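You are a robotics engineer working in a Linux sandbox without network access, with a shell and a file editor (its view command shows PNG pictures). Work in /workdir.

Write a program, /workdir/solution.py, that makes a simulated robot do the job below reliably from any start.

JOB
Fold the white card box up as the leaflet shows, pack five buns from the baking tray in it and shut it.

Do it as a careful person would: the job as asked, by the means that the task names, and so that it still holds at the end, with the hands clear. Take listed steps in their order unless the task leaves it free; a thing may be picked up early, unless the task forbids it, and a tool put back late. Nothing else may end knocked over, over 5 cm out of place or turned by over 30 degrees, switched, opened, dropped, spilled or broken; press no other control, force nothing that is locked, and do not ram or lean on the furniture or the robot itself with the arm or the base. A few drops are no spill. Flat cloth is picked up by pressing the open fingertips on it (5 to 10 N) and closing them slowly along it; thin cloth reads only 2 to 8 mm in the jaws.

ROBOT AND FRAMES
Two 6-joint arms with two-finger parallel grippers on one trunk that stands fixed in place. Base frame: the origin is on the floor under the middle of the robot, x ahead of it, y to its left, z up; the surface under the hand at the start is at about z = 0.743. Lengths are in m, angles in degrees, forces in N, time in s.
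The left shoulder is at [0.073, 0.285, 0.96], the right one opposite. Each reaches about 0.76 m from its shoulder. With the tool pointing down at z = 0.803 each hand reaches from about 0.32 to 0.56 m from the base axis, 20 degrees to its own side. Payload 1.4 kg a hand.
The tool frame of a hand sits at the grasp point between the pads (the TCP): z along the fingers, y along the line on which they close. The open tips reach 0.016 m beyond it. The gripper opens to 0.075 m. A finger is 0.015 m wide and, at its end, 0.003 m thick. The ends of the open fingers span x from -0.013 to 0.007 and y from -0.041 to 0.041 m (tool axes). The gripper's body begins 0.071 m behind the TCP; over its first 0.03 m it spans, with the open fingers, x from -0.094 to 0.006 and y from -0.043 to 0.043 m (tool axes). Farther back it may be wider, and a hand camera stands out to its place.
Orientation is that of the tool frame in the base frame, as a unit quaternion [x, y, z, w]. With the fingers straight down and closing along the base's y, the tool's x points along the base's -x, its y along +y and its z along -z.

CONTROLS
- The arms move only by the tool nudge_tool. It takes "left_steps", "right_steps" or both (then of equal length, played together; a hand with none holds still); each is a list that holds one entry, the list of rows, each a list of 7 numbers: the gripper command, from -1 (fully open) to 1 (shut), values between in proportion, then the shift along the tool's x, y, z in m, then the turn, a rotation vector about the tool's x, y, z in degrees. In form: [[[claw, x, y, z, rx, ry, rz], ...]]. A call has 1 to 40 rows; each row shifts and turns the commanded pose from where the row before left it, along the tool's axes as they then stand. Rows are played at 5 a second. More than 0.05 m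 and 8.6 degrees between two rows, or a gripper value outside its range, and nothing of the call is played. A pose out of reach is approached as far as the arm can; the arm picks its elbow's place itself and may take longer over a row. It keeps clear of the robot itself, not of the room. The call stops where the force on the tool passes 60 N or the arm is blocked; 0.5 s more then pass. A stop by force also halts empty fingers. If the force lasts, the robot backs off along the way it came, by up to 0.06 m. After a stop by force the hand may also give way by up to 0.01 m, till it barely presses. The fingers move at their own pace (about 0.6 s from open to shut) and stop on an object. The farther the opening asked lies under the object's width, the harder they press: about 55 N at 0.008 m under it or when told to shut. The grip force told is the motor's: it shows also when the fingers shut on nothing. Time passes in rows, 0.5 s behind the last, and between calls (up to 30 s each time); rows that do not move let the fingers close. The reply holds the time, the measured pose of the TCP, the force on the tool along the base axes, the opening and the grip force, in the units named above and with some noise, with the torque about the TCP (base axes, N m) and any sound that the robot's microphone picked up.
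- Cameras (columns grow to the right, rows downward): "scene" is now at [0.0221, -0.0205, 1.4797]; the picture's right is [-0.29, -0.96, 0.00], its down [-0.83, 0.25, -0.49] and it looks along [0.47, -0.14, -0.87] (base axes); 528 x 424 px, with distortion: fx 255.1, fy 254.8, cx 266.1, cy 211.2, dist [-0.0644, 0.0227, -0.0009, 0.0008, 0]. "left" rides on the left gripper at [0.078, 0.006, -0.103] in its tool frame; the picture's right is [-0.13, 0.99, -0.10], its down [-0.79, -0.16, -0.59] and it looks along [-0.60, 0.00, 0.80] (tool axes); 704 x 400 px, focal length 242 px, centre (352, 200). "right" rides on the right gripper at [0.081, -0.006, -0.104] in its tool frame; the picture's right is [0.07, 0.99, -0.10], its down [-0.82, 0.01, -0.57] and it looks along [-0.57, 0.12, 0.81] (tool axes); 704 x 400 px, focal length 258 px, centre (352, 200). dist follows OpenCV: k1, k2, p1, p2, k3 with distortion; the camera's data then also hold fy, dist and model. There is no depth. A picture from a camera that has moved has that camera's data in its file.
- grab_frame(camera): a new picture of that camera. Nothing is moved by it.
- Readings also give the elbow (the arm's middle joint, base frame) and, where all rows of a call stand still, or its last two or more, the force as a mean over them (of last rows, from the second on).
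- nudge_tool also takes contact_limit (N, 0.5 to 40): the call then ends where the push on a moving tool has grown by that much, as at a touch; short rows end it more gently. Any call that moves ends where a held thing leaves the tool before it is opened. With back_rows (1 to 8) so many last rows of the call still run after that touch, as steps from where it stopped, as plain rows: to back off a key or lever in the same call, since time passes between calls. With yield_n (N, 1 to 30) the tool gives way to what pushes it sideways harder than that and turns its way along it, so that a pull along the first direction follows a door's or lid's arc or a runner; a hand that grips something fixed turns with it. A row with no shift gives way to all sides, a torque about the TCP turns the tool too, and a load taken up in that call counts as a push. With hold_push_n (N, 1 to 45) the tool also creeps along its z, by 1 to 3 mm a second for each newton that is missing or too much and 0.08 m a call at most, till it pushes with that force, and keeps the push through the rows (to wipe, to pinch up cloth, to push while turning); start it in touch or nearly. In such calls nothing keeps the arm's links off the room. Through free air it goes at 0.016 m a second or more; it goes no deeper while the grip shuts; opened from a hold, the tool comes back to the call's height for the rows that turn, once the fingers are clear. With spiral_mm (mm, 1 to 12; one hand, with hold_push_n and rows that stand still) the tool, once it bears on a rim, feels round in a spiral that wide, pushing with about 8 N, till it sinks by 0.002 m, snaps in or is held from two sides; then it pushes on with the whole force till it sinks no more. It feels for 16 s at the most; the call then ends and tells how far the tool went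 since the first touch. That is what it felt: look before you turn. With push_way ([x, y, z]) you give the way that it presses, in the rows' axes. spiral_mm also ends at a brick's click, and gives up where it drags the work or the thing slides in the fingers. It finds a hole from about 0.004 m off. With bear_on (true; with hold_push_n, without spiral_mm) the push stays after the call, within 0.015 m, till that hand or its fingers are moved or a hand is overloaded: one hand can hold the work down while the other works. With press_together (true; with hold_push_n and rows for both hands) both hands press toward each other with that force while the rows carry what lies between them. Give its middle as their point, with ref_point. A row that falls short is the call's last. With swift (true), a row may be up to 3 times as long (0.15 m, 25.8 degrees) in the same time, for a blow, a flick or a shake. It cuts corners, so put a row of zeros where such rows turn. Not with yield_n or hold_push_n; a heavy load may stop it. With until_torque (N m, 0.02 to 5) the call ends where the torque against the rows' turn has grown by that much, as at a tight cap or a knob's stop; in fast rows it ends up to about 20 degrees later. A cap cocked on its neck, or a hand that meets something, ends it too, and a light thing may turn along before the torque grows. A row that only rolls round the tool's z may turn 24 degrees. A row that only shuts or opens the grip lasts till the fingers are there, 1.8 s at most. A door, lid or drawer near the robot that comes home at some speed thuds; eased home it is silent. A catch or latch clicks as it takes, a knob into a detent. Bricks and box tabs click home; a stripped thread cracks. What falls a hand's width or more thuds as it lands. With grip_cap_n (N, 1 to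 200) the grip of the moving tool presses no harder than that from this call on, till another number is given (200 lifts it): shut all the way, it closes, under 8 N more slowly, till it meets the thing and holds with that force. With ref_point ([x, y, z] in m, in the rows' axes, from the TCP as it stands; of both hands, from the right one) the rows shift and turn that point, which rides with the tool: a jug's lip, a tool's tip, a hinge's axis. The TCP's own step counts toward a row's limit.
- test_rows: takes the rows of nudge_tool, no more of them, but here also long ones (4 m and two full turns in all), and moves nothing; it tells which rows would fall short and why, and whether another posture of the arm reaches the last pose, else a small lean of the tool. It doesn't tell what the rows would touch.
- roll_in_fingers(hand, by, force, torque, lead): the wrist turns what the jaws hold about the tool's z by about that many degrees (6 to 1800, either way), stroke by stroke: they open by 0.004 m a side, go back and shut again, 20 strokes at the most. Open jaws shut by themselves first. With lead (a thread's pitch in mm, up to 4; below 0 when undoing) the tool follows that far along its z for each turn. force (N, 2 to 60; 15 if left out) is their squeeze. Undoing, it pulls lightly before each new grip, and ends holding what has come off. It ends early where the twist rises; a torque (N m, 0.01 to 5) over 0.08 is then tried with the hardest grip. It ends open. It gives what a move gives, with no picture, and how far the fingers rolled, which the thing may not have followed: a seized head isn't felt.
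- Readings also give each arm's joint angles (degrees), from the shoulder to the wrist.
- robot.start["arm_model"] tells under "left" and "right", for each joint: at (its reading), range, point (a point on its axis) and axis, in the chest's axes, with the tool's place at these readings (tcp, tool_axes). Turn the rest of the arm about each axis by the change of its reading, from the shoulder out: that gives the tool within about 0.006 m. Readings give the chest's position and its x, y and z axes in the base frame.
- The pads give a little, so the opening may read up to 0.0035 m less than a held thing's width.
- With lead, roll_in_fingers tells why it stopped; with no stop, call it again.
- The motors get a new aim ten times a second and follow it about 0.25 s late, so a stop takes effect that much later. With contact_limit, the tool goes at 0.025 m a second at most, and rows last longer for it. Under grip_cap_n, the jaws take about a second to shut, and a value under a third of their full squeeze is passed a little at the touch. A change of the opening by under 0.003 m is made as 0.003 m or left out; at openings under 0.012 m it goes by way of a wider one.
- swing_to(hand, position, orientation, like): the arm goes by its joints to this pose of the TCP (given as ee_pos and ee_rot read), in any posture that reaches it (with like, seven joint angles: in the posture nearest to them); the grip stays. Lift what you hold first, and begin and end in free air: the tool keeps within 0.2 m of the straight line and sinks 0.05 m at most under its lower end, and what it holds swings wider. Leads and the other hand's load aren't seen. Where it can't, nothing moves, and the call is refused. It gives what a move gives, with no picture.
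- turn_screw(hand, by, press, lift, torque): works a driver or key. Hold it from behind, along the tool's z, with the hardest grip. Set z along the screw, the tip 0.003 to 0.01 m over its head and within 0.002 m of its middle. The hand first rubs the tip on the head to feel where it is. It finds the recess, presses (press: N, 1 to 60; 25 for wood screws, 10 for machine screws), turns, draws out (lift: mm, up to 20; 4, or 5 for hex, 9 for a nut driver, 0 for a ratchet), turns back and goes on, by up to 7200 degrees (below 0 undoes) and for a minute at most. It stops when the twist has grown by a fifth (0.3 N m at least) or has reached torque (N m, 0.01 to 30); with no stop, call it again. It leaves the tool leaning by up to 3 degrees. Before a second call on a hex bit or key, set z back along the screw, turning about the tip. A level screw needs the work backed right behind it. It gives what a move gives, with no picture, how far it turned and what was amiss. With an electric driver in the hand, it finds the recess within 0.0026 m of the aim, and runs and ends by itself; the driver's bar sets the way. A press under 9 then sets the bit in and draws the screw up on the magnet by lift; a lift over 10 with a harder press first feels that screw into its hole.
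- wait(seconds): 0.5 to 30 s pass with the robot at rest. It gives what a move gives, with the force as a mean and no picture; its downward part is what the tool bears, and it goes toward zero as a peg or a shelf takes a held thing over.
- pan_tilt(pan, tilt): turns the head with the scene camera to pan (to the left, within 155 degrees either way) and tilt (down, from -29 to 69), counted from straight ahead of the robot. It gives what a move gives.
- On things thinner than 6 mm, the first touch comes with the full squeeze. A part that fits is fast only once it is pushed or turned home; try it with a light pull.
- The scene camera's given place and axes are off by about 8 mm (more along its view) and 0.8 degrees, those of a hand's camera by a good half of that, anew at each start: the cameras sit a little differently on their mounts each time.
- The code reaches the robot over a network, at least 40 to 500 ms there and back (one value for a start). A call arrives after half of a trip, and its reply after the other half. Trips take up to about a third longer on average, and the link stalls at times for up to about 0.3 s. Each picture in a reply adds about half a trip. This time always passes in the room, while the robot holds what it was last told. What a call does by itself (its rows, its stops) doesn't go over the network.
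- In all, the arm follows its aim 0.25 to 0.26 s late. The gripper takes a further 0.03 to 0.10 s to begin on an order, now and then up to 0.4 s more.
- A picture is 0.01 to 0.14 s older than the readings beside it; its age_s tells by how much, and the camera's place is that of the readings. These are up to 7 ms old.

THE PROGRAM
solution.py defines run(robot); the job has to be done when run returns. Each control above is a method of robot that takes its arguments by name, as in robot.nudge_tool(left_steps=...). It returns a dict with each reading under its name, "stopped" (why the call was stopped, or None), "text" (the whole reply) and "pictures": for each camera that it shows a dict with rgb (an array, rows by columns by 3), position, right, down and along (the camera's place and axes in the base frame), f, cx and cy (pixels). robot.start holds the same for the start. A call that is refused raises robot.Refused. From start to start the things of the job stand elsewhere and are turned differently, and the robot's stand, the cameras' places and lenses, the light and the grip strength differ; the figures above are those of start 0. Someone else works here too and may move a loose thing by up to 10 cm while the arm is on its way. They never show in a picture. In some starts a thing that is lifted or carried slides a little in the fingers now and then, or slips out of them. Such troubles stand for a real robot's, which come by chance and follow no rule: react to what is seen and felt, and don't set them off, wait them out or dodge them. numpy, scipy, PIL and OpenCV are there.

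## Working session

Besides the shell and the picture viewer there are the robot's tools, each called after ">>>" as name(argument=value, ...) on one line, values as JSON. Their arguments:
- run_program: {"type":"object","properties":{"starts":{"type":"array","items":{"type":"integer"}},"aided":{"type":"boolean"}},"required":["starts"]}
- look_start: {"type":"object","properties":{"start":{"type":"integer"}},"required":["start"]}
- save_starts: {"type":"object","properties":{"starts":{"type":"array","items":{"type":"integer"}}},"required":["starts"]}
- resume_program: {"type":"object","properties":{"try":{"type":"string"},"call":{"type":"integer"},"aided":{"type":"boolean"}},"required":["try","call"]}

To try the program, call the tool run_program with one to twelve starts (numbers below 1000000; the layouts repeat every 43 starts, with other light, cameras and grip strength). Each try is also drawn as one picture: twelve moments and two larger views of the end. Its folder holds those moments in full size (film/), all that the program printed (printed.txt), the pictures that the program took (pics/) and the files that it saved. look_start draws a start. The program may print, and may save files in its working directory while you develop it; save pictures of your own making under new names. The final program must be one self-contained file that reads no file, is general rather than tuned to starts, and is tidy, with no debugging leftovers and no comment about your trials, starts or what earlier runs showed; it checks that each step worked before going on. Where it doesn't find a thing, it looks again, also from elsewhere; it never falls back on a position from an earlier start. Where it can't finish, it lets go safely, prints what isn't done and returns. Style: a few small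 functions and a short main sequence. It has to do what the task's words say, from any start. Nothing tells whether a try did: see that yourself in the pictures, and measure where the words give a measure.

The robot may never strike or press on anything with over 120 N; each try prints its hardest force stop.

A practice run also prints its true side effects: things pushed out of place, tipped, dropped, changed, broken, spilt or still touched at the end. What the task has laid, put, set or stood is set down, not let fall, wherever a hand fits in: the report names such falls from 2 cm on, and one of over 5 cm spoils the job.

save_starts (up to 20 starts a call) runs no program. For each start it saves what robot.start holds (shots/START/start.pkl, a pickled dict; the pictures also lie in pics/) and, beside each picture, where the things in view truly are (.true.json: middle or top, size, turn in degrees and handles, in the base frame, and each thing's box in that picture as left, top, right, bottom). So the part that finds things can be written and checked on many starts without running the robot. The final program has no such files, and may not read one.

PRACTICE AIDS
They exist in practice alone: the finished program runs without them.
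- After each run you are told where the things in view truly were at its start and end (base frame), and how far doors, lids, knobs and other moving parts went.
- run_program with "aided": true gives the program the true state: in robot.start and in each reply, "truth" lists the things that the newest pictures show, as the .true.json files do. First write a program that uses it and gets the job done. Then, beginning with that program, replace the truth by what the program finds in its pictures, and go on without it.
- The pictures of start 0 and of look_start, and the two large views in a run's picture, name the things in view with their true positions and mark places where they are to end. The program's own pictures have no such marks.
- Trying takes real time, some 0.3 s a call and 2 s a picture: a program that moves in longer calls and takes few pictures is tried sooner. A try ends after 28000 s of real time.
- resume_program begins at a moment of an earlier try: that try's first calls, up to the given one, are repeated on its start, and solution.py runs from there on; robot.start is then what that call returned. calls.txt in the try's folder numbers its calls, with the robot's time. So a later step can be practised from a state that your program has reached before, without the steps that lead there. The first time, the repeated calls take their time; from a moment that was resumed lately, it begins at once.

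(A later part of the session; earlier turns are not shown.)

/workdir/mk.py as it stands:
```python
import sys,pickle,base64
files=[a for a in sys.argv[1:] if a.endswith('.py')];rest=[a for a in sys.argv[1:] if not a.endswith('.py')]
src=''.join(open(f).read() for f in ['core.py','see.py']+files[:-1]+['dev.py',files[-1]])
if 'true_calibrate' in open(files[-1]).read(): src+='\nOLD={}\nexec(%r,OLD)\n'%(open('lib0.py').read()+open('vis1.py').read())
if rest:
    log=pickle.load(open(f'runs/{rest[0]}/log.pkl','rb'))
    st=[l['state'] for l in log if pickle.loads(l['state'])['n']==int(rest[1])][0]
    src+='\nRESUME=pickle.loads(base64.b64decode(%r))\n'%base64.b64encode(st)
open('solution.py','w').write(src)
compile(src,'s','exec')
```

>>> run_program(starts=[8,3], aided=true)

```text
start 8: the program ran to its end; ended at 138 s after 58 calls; force stops 0; side effects: the hand isn't clear of bun box; picture: runs/023_start8/film.png
truly, at the start (base frame, m): white card box middle [0.441, 0.195, 0.743], turned 11.0 degrees; bun middle [0.519, -0.124, 0.759], turned -74.0 degrees; white card box inside top [0.44, 0.196, 0.744], turned 11.0 degrees; bun middle [0.367, -0.158, 0.759], turned 98.0 degrees; bun middle [0.461, -0.17, 0.759], turned 111.0 degrees; bun middle [0.408, -0.231, 0.759], turned -46.0 degrees; bun middle [0.565, -0.178, 0.759], turned 106.0 degrees; white card box left front ear middle [0.35, 0.052, 0.743], turned to -0.0 degrees (shut 90.0, open 0.0); white card box left side middle [0.327, 0.173, 0.743], turned to 0.0 degrees (shut 90.0, open 0.0); white card box front wall middle [0.463, 0.075, 0.743], turned to -0.0 degrees (shut 90.0, open 0.0); white card box wall top middle [0.469, 0.048, 0.743], turned to -0.0 degrees (shut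 90.0, open 0.0); white card box inner wall middle [0.474, 0.021, 0.743], turned to 0.0 degrees (shut 90.0, open 0.0); white card box left back ear middle [0.304, 0.291, 0.743], turned to 0.0 degrees (shut 90.0, open 0.0); white card box back wall middle [0.418, 0.314, 0.743], turned to -0.0 degrees (shut 90.0, open 0.0); baking tray middle [0.467, -0.178, 0.746], turned 107.0 degrees; white card box right front ear middle [0.578, 0.096, 0.743], turned to -0.0 degrees (shut 90.0, open 0.0)
truly, at the end (base frame, m): white card box middle [0.421, 0.188, 0.743], turned 12.0 degrees; bun middle [0.519, -0.124, 0.759], turned -74.0 degrees; white card box inside top [0.421, 0.189, 0.744], turned 12.0 degrees; bun middle [0.367, -0.158, 0.759], turned 98.0 degrees; bun middle [0.461, -0.17, 0.759], turned 111.0 degrees; bun middle [0.408, -0.231, 0.759], turned -46.0 degrees; bun middle [0.565, -0.178, 0.759], turned 106.0 degrees; white card box left side middle [0.308, 0.165, 0.743], turned to 0.8 degrees (shut 90.0, open 0.0); white card box left back ear middle [0.284, 0.283, 0.743], turned to 0.1 degrees (shut 90.0, open 0.0); white card box back wall middle [0.397, 0.307, 0.743], turned to -0.0 degrees (shut 90.0, open 0.0); white card box left front ear middle [0.332, 0.045, 0.743], turned to 0.0 degrees (shut 90.0, open 0.0); white card box front wall middle [0.446, 0.069, 0.743], turned to 0.0 degrees (shut 90.0, open 0.0); white card box left lid wing middle [0.269, 0.402, 0.743], turned to 0.0 degrees (shut 90.0, open 0.0); white card box wall top middle [0.451, 0.042, 0.743], turned to 0.0 degrees (shut 90.0, open 0.0); white card box right side middle [0.535, 0.211, 0.743], turned to 0.0 degrees (shut 90.0, open 0.0); white card box lid middle [0.374, 0.42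, 0.743], turned to 0.0 degrees (shut 90.0, open 0.0)
truly, parts that move: white card box left front ear turns from 90 (shut) to 0 (open) degrees: -0 at the start, -0 to -0 on the way, 0 at the end; white card box left side turns from 90 (shut) to 0 (open) degrees: 0 at the start, 0 to 15.3 on the way, 0.8 at the end; white card box front wall turns from 90 (shut) to 0 (open) degrees: -0 at the start, -0 to 0.1 on the way, 0 at the end; white card box wall top turns from 90 (shut) to 0 (open) degrees: -0 at the start, -0 to -0 on the way, 0 at the end; white card box inner wall turns from 90 (shut) to 0 (open) degrees: 0 at the start, 0 to 0 on the way, -0 at the end; white card box left back ear turns from 90 (shut) to 0 (open) degrees: 0 at the start, 0 to 0.1 on the way, 0.1 at the end; white card box back wall turns from 90 (shut) to 0 (open) degrees: -0 at the start, -0 to -0 on the way, -0 at the end; white card box right front ear turns from 90 (shut) to 0 (open) degrees: -0 at the start, -0 to -0 on the way, -0 at the end
12  box 441 195 743 11
{'press': 24, 'grip': 10, 'low': -3, 'at': 0.375, 'lean': 0} w 67.0 f 13.4 51.9 peak 0
{'press': 24, 'grip': 6, 'low': -3, 'at': 0.375, 'lean': 0} w 64.3 f 5.5 49.6 peak 0
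{'press': 24, 'grip': 15, 'low': -3, 'at': 0.375, 'lean': 0} w 64.3 f 13.6 63.4 peak 15
{'press': 24, 'grip': 10, 'low': -3, 'at': 0, 'lean': 0} w 64.9 f 14.3 49.3 peak 0
{'press': 28, 'grip': 15, 'low': -2.5, 'at': 0, 'lean': 0} w 64.7 f 3.2 63.4 peak 15
{'press': 24, 'grip': 10, 'low': -3, 'at': 0.375, 'lean': -20} w 65.1 f 2.5 49.8 peak 1
{'press': 24, 'grip': 10, 'low': -3, 'at': 0.375, 'lean': 20} w 63.6 f 10.9 50.8 peak 1
{'press': 24, 'grip': 10, 'low': -5, 'at': 0.375, 'lean': 0} w 64.5 f 10.0 52.1 peak 0
{'press': 14, 'grip': 7, 'low': -3, 'at': 0.375, 'lean': 0} w 63.0 f 0.0 50.4 peak 2
{'press': 14, 'grip': 12, 'low': -3, 'at': 0.375, 'lean': 0} w 61.7 f 7.7 55.2 peak 1
{'press': 24, 'grip': 25, 'low': -3, 'at': 0.375, 'lean': 0} w 60.1 f 13.7 51.7 peak 15

start 3: the program ran to its end; ended at 126 s after 57 calls; force stops 0; side effects: the hand isn't clear of bun box; picture: runs/023_start3/film.png
truly, at the start (base frame, m): white card box middle [0.416, 0.176, 0.737], turned -8.0 degrees; bun middle [0.55, -0.148, 0.752], turned -165.0 degrees; bun middle [0.525, -0.236, 0.752], turned -57.0 degrees; bun middle [0.385, -0.113, 0.752], turned 35.0 degrees; bun middle [0.375, -0.187, 0.752], turned -65.0 degrees; bun middle [0.455, -0.175, 0.752], turned -95.0 degrees; white card box left front ear middle [0.284, 0.071, 0.737], turned to -0.0 degrees (shut 90.0, open 0.0); white card box left side middle [0.301, 0.192, 0.737], turned to 0.0 degrees (shut 90.0, open 0.0); white card box front wall middle [0.399, 0.056, 0.737], turned to -0.0 degrees (shut 90.0, open 0.0); white card box wall top middle [0.395, 0.028, 0.737], turned to -0.0 degrees (shut 90.0, open 0.0); white card box inner wall middle [0.391, 0.001, 0.737], turned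 to 0.0 degrees (shut 90.0, open 0.0); white card box left back ear middle [0.318, 0.311, 0.737], turned to 0.0 degrees (shut 90.0, open 0.0); white card box right front ear middle [0.514, 0.038, 0.737], turned to -0.0 degrees (shut 90.0, open 0.0); white card box back wall middle [0.433, 0.296, 0.737], turned to -0.0 degrees (shut 90.0, open 0.0); white card box right side middle [0.531, 0.159, 0.737], turned to 0.0 degrees (shut 90.0, open 0.0); baking tray middle [0.468, -0.168, 0.741], turned 68.0 degrees
truly, at the end (base frame, m): white card box middle [0.426, 0.165, 0.737], turned -10.0 degrees; bun middle [0.55, -0.148, 0.752], turned -165.0 degrees; white card box inside top [0.426, 0.167, 0.739], turned -10.0 degrees; bun middle [0.525, -0.236, 0.752], turned -57.0 degrees; bun middle [0.385, -0.113, 0.752], turned 35.0 degrees; bun middle [0.375, -0.187, 0.752], turned -65.0 degrees; bun middle [0.455, -0.175, 0.752], turned -95.0 degrees; white card box left side middle [0.311, 0.185, 0.739], turned to 5.2 degrees (shut 90.0, open 0.0); white card box left back ear middle [0.332, 0.304, 0.739], turned to 0.0 degrees (shut 90.0, open 0.0); white card box back wall middle [0.446, 0.285, 0.737], turned to -0.0 degrees (shut 90.0, open 0.0); white card box left front ear middle [0.291, 0.064, 0.739], turned to 0.0 degrees (shut 90.0, open 0.0); white card box front wall middle [0.406, 0.046, 0.737], turned to 0.1 degrees (shut 90.0, open 0.0); white card box left lid wing middle [0.361, 0.42, 0.737], turned to 0.0 degrees (shut 90.0, open 0.0); white card box wall top middle [0.401, 0.018, 0.737], turned to 0.0 degrees (shut 90.0, open 0.0); white card box right side middle [0.541, 0.146, 0.737], turned to 0.0 degrees (shut 90.0, open 0.0); white card box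 lid middle [0.465, 0.399, 0.737], turned to 0.0 degrees (shut 90.0, open 0.0)
truly, parts that move: white card box left front ear turns from 90 (shut) to 0 (open) degrees: -0 at the start, -0 to -0 on the way, 0 at the end; white card box left side turns from 90 (shut) to 0 (open) degrees: 0 at the start, 0 to 20 on the way, 5.2 at the end; white card box front wall turns from 90 (shut) to 0 (open) degrees: -0 at the start, -0 to 0.1 on the way, 0.1 at the end; white card box wall top turns from 90 (shut) to 0 (open) degrees: -0 at the start, -0 to -0 on the way, 0 at the end; white card box inner wall turns from 90 (shut) to 0 (open) degrees: 0 at the start, 0 to 0 on the way, -0 at the end; white card box left back ear turns from 90 (shut) to 0 (open) degrees: 0 at the start, 0 to 0 on the way, 0 at the end; white card box right front ear turns from 90 (shut) to 0 (open) degrees: -0 at the start, -0 to -0 on the way, -0 at the end; white card box back wall turns from 90 (shut) to 0 (open) degrees: -0 at the start, -0 to -0 on the way, -0 at the end
13  box 416 176 737 -8
{'press': 24, 'grip': 10, 'low': -3, 'at': 0.375, 'lean': 0} w 64.8 f 10.5 63.9 peak 16
{'press': 24, 'grip': 6, 'low': -3, 'at': 0.375, 'lean': 0} w 67.2 f 7.8 54.0 peak 1
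{'press': 24, 'grip': 15, 'low': -3, 'at': 0.375, 'lean': 0} w 65.4 f 13.9 64.5 peak 18
{'press': 24, 'grip': 10, 'low': -3, 'at': 0, 'lean': 0} w 65.7 f 14.6 64.8 peak 17
{'press': 28, 'grip': 15, 'low': -2.5, 'at': 0, 'lean': 0} w 66.9 f 15.6 66.0 peak 17
{'press': 24, 'grip': 10, 'low': -3, 'at': 0.375, 'lean': -20} w 68.4 f 13.4 67.2 peak 20
{'press': 24, 'grip': 10, 'low': -3, 'at': 0.375, 'lean': 20} w 64.5 f 7.8 62.4 peak 16
{'press': 24, 'grip': 10, 'low': -5, 'at': 0.375, 'lean': 0} w 58.8 f 15.5 58.2 peak 18
{'press': 14, 'grip': 7, 'low': -3, 'at': 0.375, 'lean': 0} w 65.1 f 14.5 62.7 peak 17
{'press': 14, 'grip': 12, 'low': -3, 'at': 0.375, 'lean': 0} w 65.4 f 10.6 53.1 peak 4
{'press': 24, 'grip': 25, 'low': -3, 'at': 0.375, 'lean': 0} w 67.2 f 21.5 53.1 peak 12
```

```bash
cd /workdir && ls && wc -l core.py see.py fold.py dev.py e13.py e14.py mk.py && cat core.py
```

```text
cal2.pkl
core.py
dev.py
e10.py
e11.py
e12.py
e13.py
e14.py
e8.py
e9.py
fold.py
fold0.py
fold1.py
lib0.py
mk.py
mont.py
off.py
old
ov.py
pics
runs
see.py
shots
show.py
solution.py
start0
stats.py
t1.py
t2.py
t3.py
t4.py
t5.py
t6.py
t7.py
top.py
v
vis0.py
vis1.py
  234 core.py
  317 see.py
  101 fold.py
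  121 dev.py
   23 e13.py
   31 e14.py
   10 mk.py
  837 total
import math
import re

import cv2
import numpy as np
from numpy.linalg import inv, norm
from scipy.ndimage import map_coordinates
from scipy.optimize import least_squares
from scipy.spatial.transform import Rotation

# ---------------------------------------------------------------- frames (4 x 4, mm, degrees)

X, Y, Z = 0, 1, 2


def sin(angle):
    return math.sin(math.radians(angle))


def cos(angle):
    return math.cos(math.radians(angle))


def shift(x=0.0, y=0.0, z=0.0):
    frame = np.eye(4)
    frame[:3, 3] = x, y, z
    return frame


def turn(axis, angle):
    frame = np.eye(4)
    i, j = (axis + 1) % 3, (axis + 2) % 3
    c, s = cos(angle), sin(angle)
    frame[i, i], frame[i, j], frame[j, i], frame[j, j] = c, -s, s, c
    return frame


def twist(frame):
    """A frame as six numbers: its shift and its rotation vector."""
    return np.r_[frame[:3, 3], Rotation.from_matrix(frame[:3, :3]).as_rotvec(degrees=True)]


def untwist(six):
    frame = shift(*six[:3])
    frame[:3, :3] = Rotation.from_rotvec(six[3:6], degrees=True).as_matrix()
    return frame


def carry(frame, points):
    return np.asarray(points, float) @ frame[:3, :3].T + frame[:3, 3]


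# ---------------------------------------------------------------- the box

def mirrored(half):
    return half + [(-x, y) for x, y in half[::-1]]


def flipped(outline):
    return [(-x, y) for x, y in outline[::-1]]


FRONT_EAR = [(47.3, 0), (47.3, 38.5), (36.5, 59.2), (2.5, 59.2), (2.5, 0)]
BACK_EAR = [(47.3, 0), (47.3, 36.5), (36.5, 56.2), (2.5, 56.2), (2.5, 0)]
WING = [(175.3, 0), (159.3, 40.7), (51, 40.7), (23.3, 26.5), (9, 13), (5.4, 0)]
SIDE = mirrored([(93.2, 0), (93.2, 49.5)])

# Panel: parent, place of its crease on the parent (x, y, heading), outline.
# A panel's x runs along its crease, its y away from the crease, its z out of its inner face.
PANELS = {
    "base": (None, (0, 0, 0), mirrored([(91.5, -96.5), (91.5, 96.5)])),
    "left side": ("base", (-91.5, 0, 90), SIDE),
    "right side": ("base", (91.5, 0, -90), SIDE),
    "left front ear": ("left side", (-93.2, 0, 90), FRONT_EAR),
    "right front ear": ("right side", (93.2, 0, -90), flipped(FRONT_EAR)),
    "left back ear": ("left side", (93.2, 0, -90), flipped(BACK_EAR)),
    "right back ear": ("right side", (-93.2, 0, 90), BACK_EAR),
    "front wall": ("base", (0, -96.5, 180), mirrored([(93, 0), (93, 49)])),
    "wall top": ("front wall", (0, 49, 0), mirrored([(88, 0), (88, 6.7)])),
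    "inner wall": ("wall top", (0, 6.7, 0), mirrored([(88, 0), (86, 45.7), (69, 45.7), (67, 48.7), (35, 48.7), (33, 45.7)])),
    "back wall": ("base", (0, 96.5, 0), mirrored([(91, 0), (91, 49.8)])),
    "lid": ("back wall", (0, 49.8, 0), mirrored([(87, 0), (87, 182.3)])),
    "left lid wing": ("lid", (-87, 0, 90), WING),
    "right lid wing": ("lid", (87, 0, -90), flipped(WING)),
    "lid flap": ("lid", (0, 182.3, 0), mirrored([(81, 0), (70, 40.4)])),
}


class Box:
    """Where the box is (the middle of its base) and how far each crease is folded."""

    def __init__(self, pose):
        self.pose = pose
        self.angles = dict.fromkeys(PANELS, 0.0)

    def crease(self, name):
        parent, (x, y, heading), _ = PANELS[name]
        return (self.panel(parent) if parent else self.pose) @ shift(x, y) @ turn(Z, heading)

    def panel(self, name):
        return self.crease(name) @ turn(X, self.angles[name])

    def level(self, height):
        return self.pose[Z, 3] + height


def carried_by(name):
    return [name] + [other for child in PANELS if PANELS[child][0] == name for other in carried_by(child)]


def depth(name):
    return max(y for _, y in PANELS[name][2])


# ---------------------------------------------------------------- the arms

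OPEN = 75
TOOL = shift(z=16) @ turn(Y, 180)  # the TCP in a hand's frame, which lies between the tips, z up the fingers
STIFFNESS = np.radians([80e3, 80e3, 80e3, 10e3, 10e3, 10e3]) * np.pi / 180
FRICTION = np.array([0.13, 0.25, 0.25, 0.2, 0.2, 0.2])  # degrees by which each joint trails its aim
UPPER_ARM, FOREARM, ELBOW_CRANK = 264.0, 252.3, 13.8


class Failed(Exception):
    pass


class Arm:
    def __init__(self, robot, side):
        model = robot.start["arm_model"][side]
        self.robot, self.side, self.reply = robot, side, robot.start
        self.foot = shift(*1000 * np.add(model["point"][0], robot.start["chest position"])[:2], 1000 * robot.start["chest position"][2])
        self.limits = np.delete(model["range"], 2, axis=0)
        self.offsets = self.usual = self.lag = np.zeros(6)
        self.bracket = self.drift = np.eye(4)
        self.queue = []
        self.width = self.opening()
        self.settle()

    def settle(self):
        self.sent, self.aim, self.load = self.reading(), self.pose(), np.zeros(2)

    def opening(self):
        return 1000 * self.reply[self.side + "_gripper_width"]

    def reading(self):
        tcp = shift(*np.multiply(1000, self.reply[self.side + "_ee_pos"]))
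        tcp[:3, :3] = Rotation.from_quat(self.reply[self.side + "_ee_rot"]).as_matrix()
        return self.drift @ tcp @ inv(TOOL)

    def pose(self):
        return self.forward(self.joints(self.reading()) + self.offsets)

    def correct(self, play):
        self.offsets = self.usual + play
        self.aim = self.pose()

    def rebase(self, move):
        self.foot, self.drift, self.sent, self.aim = move @ self.foot, move @ self.drift, move @ self.sent, move @ self.aim

    def forward(self, q):
        elbow = self.foot @ turn(Z, -q[0]) @ shift(20) @ turn(Y, q[1]) @ shift(z=UPPER_ARM)
        wrist = elbow @ turn(Y, q[2] - ELBOW_CRANK) @ shift(z=FOREARM) @ turn(Y, q[3] + ELBOW_CRANK - 180)
        return wrist @ shift(z=-74) @ turn(X, q[4] - 90) @ turn(Z, q[5]) @ shift(-44, 0, -182.7)

    def joints(self, pose):
        wrist = inv(self.foot) @ pose @ shift(44, 0, 182.7)
        swing = -math.degrees(math.atan2(wrist[Y, 3], wrist[X, 3]))
        wrist = turn(Z, swing) @ wrist
        pitch = math.atan2(wrist[X, Z], wrist[Z, Z])
        out, up = wrist[X, 3] + 74 * math.sin(pitch) - 20, wrist[Z, 3] + 74 * math.cos(pitch)
        bend = math.acos(np.clip((out ** 2 + up ** 2 - UPPER_ARM ** 2 - FOREARM ** 2) / (2 * UPPER_ARM * FOREARM), -1, 1))
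        rise = math.atan2(out, up) - math.atan2(FOREARM * math.sin(bend), UPPER_ARM + FOREARM * math.cos(bend))
        q = np.degrees([rise, bend, pitch - rise - bend, -math.asin(wrist[Y, Z]), math.atan2(wrist[Y, X], wrist[Y, Y])])
        return np.r_[swing, q + [0, ELBOW_CRANK, 180 - ELBOW_CRANK, 90, 0]]

    def ease(self, poses):
        """Degrees by which the joints stay clear of their ends, and of a stretched elbow, over these poses."""
        q = np.array([self.joints(pose) - self.offsets for pose in poses])
        return min((q - self.limits[:, 0]).min(), (self.limits[:, 1] - q).min(), (q[:, 2].min() - 35) / 2)

    def handiest(self, poses, ways):
        """The first of these turns of the hand in which it takes all the poses with ease."""
        return max(ways, key=lambda way: min(8, self.ease([pose @ way for pose in poses])))

    def to(self, pose=None, width=None, press=0, at=0, step=30, rows=1):
        """Queue a straight move. The soft joints are aimed beyond the pose, so that they overcome their
        friction and the hand presses down with `press` N at the point `at` mm along its closing line."""
        start, before = self.aim, self.load
        self.aim, self.load = start if pose is None else pose, np.array([press, press * at], float)
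        self.width = self.width if width is None else width
        way = twist(inv(start) @ self.aim)
        rows = math.ceil(max(rows, norm(way[:3]) / step, norm(way[3:]) / 8, abs(press - before[0]) / 7))
        q = self.joints(start)
        for part in np.arange(1, rows + 1) / rows:
            goal = start @ untwist(way * part)
            if self.ease([goal]) < -3:
                raise Failed(f"the {self.side} arm can't reach its work")
            self.lag, q = np.clip(self.lag + self.joints(goal) - q, -FRICTION, FRICTION), self.joints(goal)
            levers = np.array([(goal - self.forward(q + nudge))[Z, [3, Y]] for nudge in np.eye(6)])
            beyond = self.lag + levers @ (before + part * (self.load - before)) / STIFFNESS
            self.queue.append((self.forward(q - self.offsets + beyond), self.width))
        return self

    def travel(self, pose, level, width=OPEN):
        """Queue a move to a pose by way of the height `level`."""
        if self.aim[Z, 3] < level:
            self.to(shift(z=level - self.aim[Z, 3]) @ self.aim)
        here, there = self.joints(self.aim), self.joints(shift(z=max(0, level - pose[Z, 3])) @ pose)
        for q in np.linspace(here, there, 2 + int(max(norm(there - here) / 8, norm((pose - self.aim)[:2, 3]) / 45)))[1:]:
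            self.to(self.forward(q), width, step=48)
        return self.to(pose)

    def go(self, grip=200):
        """Play what is queued, squeezing with at most `grip` N."""
        queue, self.queue = self.queue, []
        while queue:
            rows = []
            while len(rows) < min(40, len(queue)):
                pose, width = queue[len(rows)]
                way = twist(inv(self.sent @ TOOL) @ pose @ TOOL)
                parts = math.ceil(max(1, norm(way[:3]) / 49, norm(way[3:]) / 8.5))
                self.sent = self.sent @ TOOL @ untwist(way / parts) @ inv(TOOL)
                if parts > 1:
                    queue.insert(len(rows), (self.sent, width))
                rows.append(np.r_[np.clip(1 - 2 * width / OPEN, -1, 1), way[:3] / parts / 1000, way[3:] / parts].tolist())
            self.reply = self.robot.nudge_tool(**{self.side + "_steps": [rows]}, grip_cap_n=grip)
            stopped = self.reply["stopped"] or ""
            if "left the tool" in stopped:
                self.sent, rows = self.reading(), rows[:int(re.search(r"row (\d+)", stopped)[1])]
            elif stopped or "out of reach" in self.reply["text"]:
                self.settle()
                raise Failed(f"the {self.side} arm was stopped on its way")
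            queue = queue[len(rows):]
```

```bash
cd /workdir && cat see.py
```

```text
# ---------------------------------------------------------------- seeing

FINGER = [(x, y, z) for z, xs, ys in ((-3, (-9, 8), (35, 43)), (35, (-9, 36), (35, 56)), (90, (-14, 80), (35, 76))) for x in xs for y in ys]
GRIPPER = [FINGER, np.multiply(FINGER, [1, -1, 1]), [(x, y, z) for x in (-14, 95) for y in (-76, 76) for z in (80, 125)]]
TABLE = 742
PLAY = (0.15, 0.2, 0.25, 0.4, 0.5, 0.3)  # degrees by which the joints' offsets change from pose to pose
SLACK = np.array([0.5, 0.4, 0.6, 3, 3, 3])  # and how large they may be
SLOTS = [[(x, -92.4), (x + 35.5, -92.4), (x + 35.5, -88.3), (x, -88.3)] for x in (-68.5, 33)]


def unit(vectors):
    return vectors / (norm(vectors, axis=-1, keepdims=True) + 1e-9)


def pick(image, pixels):
    return cv2.remap(image, np.float32(pixels), None, cv2.INTER_LINEAR)


def marks_on(name):
    """Points on a panel's edges as rows of x, y, the edge's direction, and whether it is a crease."""
    hinges = [(x, y, -sin(heading), cos(heading)) for parent, (x, y, heading), _ in PANELS.values() if parent == name]
    rows = []
    for loop in [PANELS[name][2]] + ([slot[::-1] for slot in SLOTS] if name == "base" else []):
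        for a, b in zip(np.array(loop, float), np.roll(loop, -1, axis=0)):
            way = (b - a) / norm(b - a)
            for point in a + np.arange(3, norm(b - a) - 2, 4)[:, None] * way:
                if all(abs((point[0] - x) * dx + (point[1] - y) * dy) > 0.01 for x, y, dx, dy in hinges):
                    rows.append([*point, *way, name != "base" and point[1] == 0])
    return np.array(rows)


MARKS = {name: marks_on(name) for name in PANELS}


def edges_of(box, eye, names=PANELS):
    """The marks on the faces that look at the eye: places, directions (card on the left), and crease flags."""
    parts = []
    for name in names:
        frame, marks = box.panel(name), MARKS[name]
        face = np.sign(frame[:3, Z] @ (eye - frame[:3, 3]))
        parts.append(np.c_[frame[:3, 3] + marks[:, :2] @ frame[:3, :2].T + 1.5 * face * frame[:3, Z],
                           face * marks[:, 2:4] @ frame[:3, :2].T, marks[:, 4] * (1 if abs(box.angles[name]) < 12 and name not in ("wall top", "inner wall") else 2)])
    parts = np.concatenate(parts)
    return parts[:, :3], parts[:, 3:6], parts[:, 6]


def first_hit(box, eye, points):
    """How far behind (+) or before (-) each point its line of sight first meets the box, in mm."""
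    nearest = np.full(len(points), np.inf)
    for name, (_, _, outline) in PANELS.items():
        to_panel = inv(box.panel(name))
        start, rays = carry(to_panel, eye), (points - eye) @ to_panel[:3, :3].T
        part = (1.5 * np.sign(start[Z]) - start[Z]) / (rays[:, Z] + 1e-9)
        hull = cv2.convexHull(np.float32(outline))[:, 0]
        normals = (np.roll(hull, -1, axis=0) - hull) @ [[0, -1], [1, 0]]
        within = ((start + part[:, None] * rays)[:, :2] @ normals.T < (hull * normals).sum(1)).all(1) & (part > 0)
        nearest[within] = np.minimum(nearest, part)[within]
    return (nearest - 1) * norm(points - eye, axis=1)


class View:
    def __init__(self, picture, arm=None):
        self.arm, self.rgb, self.play = arm, np.asarray(picture["rgb"]), np.zeros(6)
        self.soft = cv2.GaussianBlur(np.float32(self.rgb), (0, 0), 0.9) + 15
        self.hazy = cv2.GaussianBlur(self.soft.mean(2), (0, 0), 1.4)
        self.lens = np.array([[picture["f"], 0, picture["cx"] - 0.5], [0, picture.get("fy", picture["f"]), picture["cy"] - 0.5], [0, 0, 1]])
        self.dist = np.array(picture.get("dist", [0] * 5), float)
        self.mount = shift(*np.multiply(1000, picture["position"]))
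        self.mount[:3, :3] = Rotation.from_matrix(np.transpose([picture[axis] for axis in ("right", "down", "along")])).as_matrix()
        self.clear = np.ones(self.rgb.shape[:2], np.float32)
        if arm:
            self.mount, self.q = arm.bracket @ inv(arm.reading()) @ arm.drift @ self.mount, arm.joints(arm.reading())
            for part in GRIPPER:
                cv2.fillConvexPoly(self.clear, cv2.convexHull(np.int32(self.pixels(part, self.mount))), 0)

    def camera(self):
        return self.arm.forward(self.q + self.arm.usual + self.play) @ self.mount if self.arm else self.mount

    def pixels(self, points, camera=None):
        seen = carry(inv(self.camera() if camera is None else camera), points)
        x, y = np.clip(seen[:, :2] / np.maximum(seen[:, 2:], 1), -4, 4).T
        (k1, k2, p1, p2, k3), r2 = self.dist, x * x + y * y
        gain = 1 + r2 * (k1 + r2 * (k2 + r2 * k3)) + 2 * p1 * y + 2 * p2 * x
        return np.c_[x * gain + p2 * r2, y * gain + p1 * r2, np.ones(len(x))] @ self.lens[:2].T

    def on_level(self, pixels, z):
        camera = self.camera()
        flat = cv2.undistortPoints(np.float64(pixels).reshape(-1, 1, 2), self.lens, self.dist)[:, 0]
        rays = np.c_[flat, np.ones(len(flat))] @ camera[:3, :3].T
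        return camera[:3, 3] + rays * (z - camera[Z, 3]) / rays[:, 2:]

    def marks(self, box, names=PANELS, camera=None):
        """Each mark's pixel, outward direction, kind (0 edge on card, 1 crease, 2 none, 3 outline), and whether it is in sight."""
        camera = self.camera() if camera is None else camera
        eye = camera[:3, 3]
        points, ways, kinds = edges_of(box, eye, names)
        pixels = self.pixels(points, camera)
        across = unit((self.pixels(points + ways, camera) - pixels) @ [[0, 1], [-1, 0]])
        kinds[(kinds == 0) & np.isinf(first_hit(box, eye, points + 6 * unit(np.cross(ways, eye - points))))] = 3
        return pixels, across, np.int32(kinds), (first_hit(box, eye, points) > -4) & (kinds != 2) & (pick(self.clear, pixels[None])[0] > 0.99)

    def cardness(self, box):
        """How near each pixel comes to the colour that the box has in this picture."""
        spots = np.concatenate([carry(box.panel(name), np.pad(0.6 * marks[:, :2] + 0.4 * marks[:, :2].mean(0), ((0, 0), (0, 1)))) for name, marks in MARKS.items()])
        spots = self.pixels(spots)[None]
        colours = np.r_[pick(self.soft, spots)[pick(self.clear, spots) > 0.99], [[200, 200, 200]]]
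        shade = np.log(self.soft / np.float32(np.median(colours[colours.min(1) >= np.median(colours.min(1))], axis=0)))
        dimming = shade.mean(2)
        return np.exp(-16 * ((shade - dimming[..., None]) ** 2).sum(2)) * np.clip(5 * (dimming + 1.1), 0, 1)

    def profiles(self, box, steps, names=PANELS):
        """Across each mark in sight, how much the picture looks like that edge at each step (pixels)."""
        pixels, across, kinds, in_sight = self.marks(box, names)
        sample = lambda image, off: pick(image, pixels[:, None] + across[:, None] * (steps + off)[:, None])
        grooved, outermost = kinds[:, None] == 1, kinds[:, None] == 3
        strength = np.where(grooved, sample(self.hazy, 5) + sample(self.hazy, -5) - 2 * sample(self.hazy, 0), norm(sample(self.soft, 1) - sample(self.soft, -1), axis=-1))
        peaks = (strength > np.roll(strength, 1, axis=1)) & (strength >= np.roll(strength, -1, axis=1)) & (abs(steps) < steps[-1])
        peaks &= in_sight[:, None] & (sample(self.clear, -4) * sample(self.clear, 4) > 0.99)
        likely = np.where(grooved, sample(self.card, 0), sample(self.card, -3) * (1 - 0.7 * outermost * sample(self.card, 3)))
        return pixels, across, in_sight, peaks * likely * strength / (sample(self.hazy, 0) + 1)


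def slopes_of(view, box, place, state, names):
    """How each mark's pixel moves with each number of the state."""
    eye, moves = view.camera()[:3, 3], []
    for nudge in np.eye(len(state) + 1)[:, :-1]:
        place(state + 0.01 * nudge)
        moves.append(view.pixels(edges_of(box, eye, names)[0]))
    return 100 * (np.array(moves[:-1]) - moves[-1])


def fit_roughly(view, box, place, state, names):
    """Search widely for the state that has card inside the box's outline and none outside."""
    dice, spread = np.random.default_rng(0), 2.0
    for blur in (14, 10, 7, 5, 4, 3):
        place(state)
        pixels, across, kinds, in_sight = view.marks(box, names)
        used = np.flatnonzero(in_sight & (kinds == 3))[::2]
        if len(used) < 10:
            break
        tries = spread * dice.normal(size=(3000, len(state))) * dice.random((3000, 1)) ** 0.5
        spots = pixels[used] + np.tensordot(tries, slopes_of(view, box, place, state, names)[:, used], 1)
        card, reach = cv2.GaussianBlur(view.card, (0, 0), blur / 1.5), blur * across[used]
        scores = ((pick(card, spots - reach) - pick(card, spots + reach)) * pick(view.clear, spots + reach)).sum(1) - 0.3 * ((state + tries) ** 2).sum(1)
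        state, spread = state + tries[scores.argmax()], 0.65 * spread
    return state


def fit(views, box, place, state, names):
    """Refine the state till the box's edges lie on those in the views. Returns the share of them that were found."""
    for slack in (0.5, 0.3, 0.15, 0.05, 0, 0):
        rows, errors, count, steps = [], [], 0, np.linspace(-1, 1, 61) * (4 + 30 * slack)
        for view in views:
            place(state)
            _, across, in_sight, likeness = view.profiles(box, steps, names)
            slopes = (slopes_of(view, box, place, state, names) * across).sum(2).T
            likeness = likeness * np.exp(-(steps / (2 * slack * norm(slopes, axis=1, keepdims=True) + 3)) ** 4)
            found = likeness.max(1) > 0.07 + 0.15 * slack
            rows.append(slopes[found])
            errors.append(steps[likeness.argmax(1)][found])
            count += in_sight.sum()
        rows, errors, change = np.concatenate(rows), np.concatenate(errors), 0 * state
        for scale in np.geomspace(1 + 15 * slack, 0.7 + 3 * slack, 8):
            weights = 0.25 / (scale ** 2 + (errors - rows @ change) ** 2)
            change = np.linalg.solve(rows.T * weights @ rows + np.eye(len(state)), rows.T * weights @ errors - state)
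        state = state + change
    place(state)
    return (abs(errors - rows @ change) < 1.5).sum() / max(count, 60)


def true_up_bracket(view):
    """Shift the hand camera so that the open fingertips lie where it sees them, dark on the card."""
    tips = np.array([[-5.2, -39, 0], [-5.2, 39, 0]])
    seen = []
    for tip, behind in zip(view.pixels(tips, view.mount), view.pixels(tips + [3, 0, 10], view.mount)):
        ahead = (tip - behind) / norm(tip - behind)
        patch = cv2.resize(cv2.getRectSubPix(view.rgb.max(2), (71, 71), tuple(tip)), None, fx=4, fy=4, interpolation=cv2.INTER_CUBIC)
        dark = np.uint8(patch < np.percentile(patch, [8, 55]).mean())
        blobs = cv2.connectedComponents(cv2.morphologyEx(dark, cv2.MORPH_OPEN, cv2.getStructuringElement(cv2.MORPH_ELLIPSE, (15, 15))))[1]
        finger = (np.argwhere(blobs == 1 + np.bincount(blobs[-1], minlength=2)[1:].argmax())[:, ::-1] + 0.5) / 4 - 35.5 + tip
        reach = finger @ ahead
        end = finger[reach > reach.max() - 2].mean(0)
        seen.append(end + ahead * (reach.max() - end @ ahead))
    move = shift(*least_squares(lambda by: (view.pixels(tips, shift(*by) @ view.mount) - seen).ravel(), np.zeros(3)).x)
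    view.mount, view.arm.bracket = move @ view.mount, move @ view.arm.bracket


def glance(arm):
    arm.view = View(arm.robot.grab_frame(camera=arm.side)["pictures"][arm.side], arm)
    return arm.view


def match(views, box, moved, rise=0, slack=(0,) * 6, loose=(), names=PANELS):
    """Fit the box's pose, the angles of the loose creases and the arm's joint offsets to the views.
    `moved`, `rise` and `slack` tell how far off the box's place, its height and the offsets may be."""
    arm, pose, angles = views[0].arm, box.pose, dict(box.angles)
    usual, plays = arm.usual if arm else 0, np.concatenate([view.play / PLAY for view in views])
    doubt = np.r_[moved, moved, rise, min(moved / 3, 3), slack, PLAY * len(views), [4] * len(loose)]

    def place(state):
        numbers = state * doubt
        box.pose = pose @ shift(*numbers[:3]) @ turn(Z, numbers[3])
        box.angles.update({name: angles[name] + more for name, more in zip(loose, numbers[10 + len(plays):])})
        if arm:
            arm.usual = usual + numbers[4:10]
            for view, play in zip(views, numbers[10:10 + len(plays)].reshape(-1, 6)):
                view.play = play

    state = np.r_[np.zeros(10), plays, np.zeros(len(loose))]
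    for view in views:
        view.card = view.cardness(box)
    if moved > 3 and len(views) == 1:
        state = fit_roughly(views[0], box, place, state, names)
    return fit(views, box, place, state, names)


def support(view, box, name, angle):
    box.angles[name] = angle
    _, _, in_sight, likeness = view.profiles(box, np.linspace(-3, 3, 13), carried_by(name))
    return (np.minimum(likeness.max(1), 0.2) - 0.06)[in_sight].sum()


def read_box(view, box, loose=(), moved=6):
    steady = [name for name in PANELS if not any(name in carried_by(other) for other in loose)]
    match([view], box, moved, names=steady)
    for name in loose:
        box.angles[name] = max(range(-3, 125, 3), key=lambda angle: support(view, box, name, angle))
    return match([view], box, 2, loose=loose)


def viewpoints(arm, box, loose):
    """Poses near the hand's own from which it sees the box, and how the loose creases stand; the best first."""
    def worth(pose):
        camera = pose @ arm.view.mount
        pixels, across, kinds, in_sight = arm.view.marks(box, camera=camera)
        ways = edges_of(box, camera[:3, 3])[1][in_sight & (kinds == 3), :2]
        worth = math.log(1 + np.linalg.eigvalsh(ways.T @ ways)[0]) - norm((pose - arm.aim)[:3, 3]) / 250
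        for name in loose:
            box.angles[name] += 8
            moves = ((arm.view.pixels(edges_of(box, camera[:3, 3])[0], camera) - pixels) * across).sum(1)
            box.angles[name] -= 8
            worth += math.log(1 + (np.minimum(moves ** 2, 36) * np.where(kinds == 3, 1, 0.3))[in_sight].sum())
        return worth

    raised = shift(z=max(0, box.level(95) - arm.aim[Z, 3])) @ arm.aim
    poses = [shift(x, y) @ raised for x in (-120, -60, 0, 60) for y in (-140, -70, 0, 70, 140)]
    return sorted((pose for pose in poses if arm.ease([pose]) > 3 and 240 < pose[X, 3] < max(500, raised[X, 3] + 1)), key=worth, reverse=True)


def look(arm, box, loose=()):
    """Bring the box's pose and the angles of the loose creases up to date, from as many places as it takes."""
    pose, angles = box.pose, box.angles
    for spot, moved in zip(viewpoints(arm, box, loose), (8, 20, 45)):
        arm.travel(spot, spot[Z, 3]).to().go()
        box.pose, box.angles = pose, dict(angles)
        share = read_box(glance(arm), box, loose, moved)
        if share > 0.5:
            arm.correct(arm.view.play / 2)
            return share
    raise Failed("the box is not to be seen")


def from_above(view, z, pitch=4):
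    """The picture laid onto a level, and the place of each of its pixels."""
    places = np.stack(np.meshgrid(np.arange(0, 900, pitch), np.arange(-640, 880, pitch), [z], indexing="ij"), -1)[:, :, 0]
    pixels = np.float32(view.pixels(places.reshape(-1, 3))).reshape(*places.shape[:2], 2)
    return cv2.remap(view.rgb, pixels, None, cv2.INTER_LINEAR), places


def find_blank(view):
    image, places = from_above(view, TABLE)
    white = np.minimum(np.float32(image.min(2)) / (image.max(2) + np.float32(40)), 0.62)
    guesses = []
    for heading in range(-60, 61, 3):
        blank, shape = Box(turn(Z, heading)), np.zeros((201, 201), np.float32)
        for name, (_, _, outline) in PANELS.items():
            cv2.fillPoly(shape, [np.int32(carry(blank.panel(name), np.pad(outline, ((0, 0), (0, 1))))[:, 1::-1] / 4 + 100.5)], 1)
        rim = cv2.dilate(shape, np.ones((9, 9))) - shape
        scores = cv2.filter2D(white, -1, shape / shape.sum() - rim / rim.sum())
        guesses.append((scores.max(), heading, *places[np.unravel_index(scores.argmax(), scores.shape)]))
    _, heading, *place = max(guesses)
    box = Box(shift(*place) @ turn(Z, heading))
    return box, match([view], box, 3, 3)


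def calibrate(arm, box, spots):
    """Learn the arm's joint offsets, and the box's pose by that arm, from several views."""
    views = []
    for spot in spots:
        arm.travel(box.pose @ spot, box.level(110)).to().go()
        views.append(glance(arm))
        if len(views) == 1:
            true_up_bracket(arm.view)
        match(views[-1:], box, 18 / len(views), 6 / len(views), SLACK / len(views))
        share = match(views, box, 15, 6, SLACK)
        arm.correct(0)
    return share


def survey(robot, left):
    robot.pan_tilt(pan=12, tilt=58)
    box, share = find_blank(View(robot.grab_frame(camera="scene")["pictures"]["scene"]))
    G["box"] = box
    calibrate(left, box, [shift(0, 70, 110) @ turn(Z, -90), shift(40, 20, 120) @ turn(Y, -20) @ turn(Z, 70), shift(-70, 120, 130) @ turn(Y, 15)])
    move = shift(*(left.reading() - left.pose())[:3, 3])
    left.rebase(move)
    box.pose = move @ box.pose
    return box


def bring_in(arm, box, spots):
    known = box.pose
    calibrate(arm, box, spots)
    arm.rebase(known @ inv(box.pose))
    box.pose = known
```

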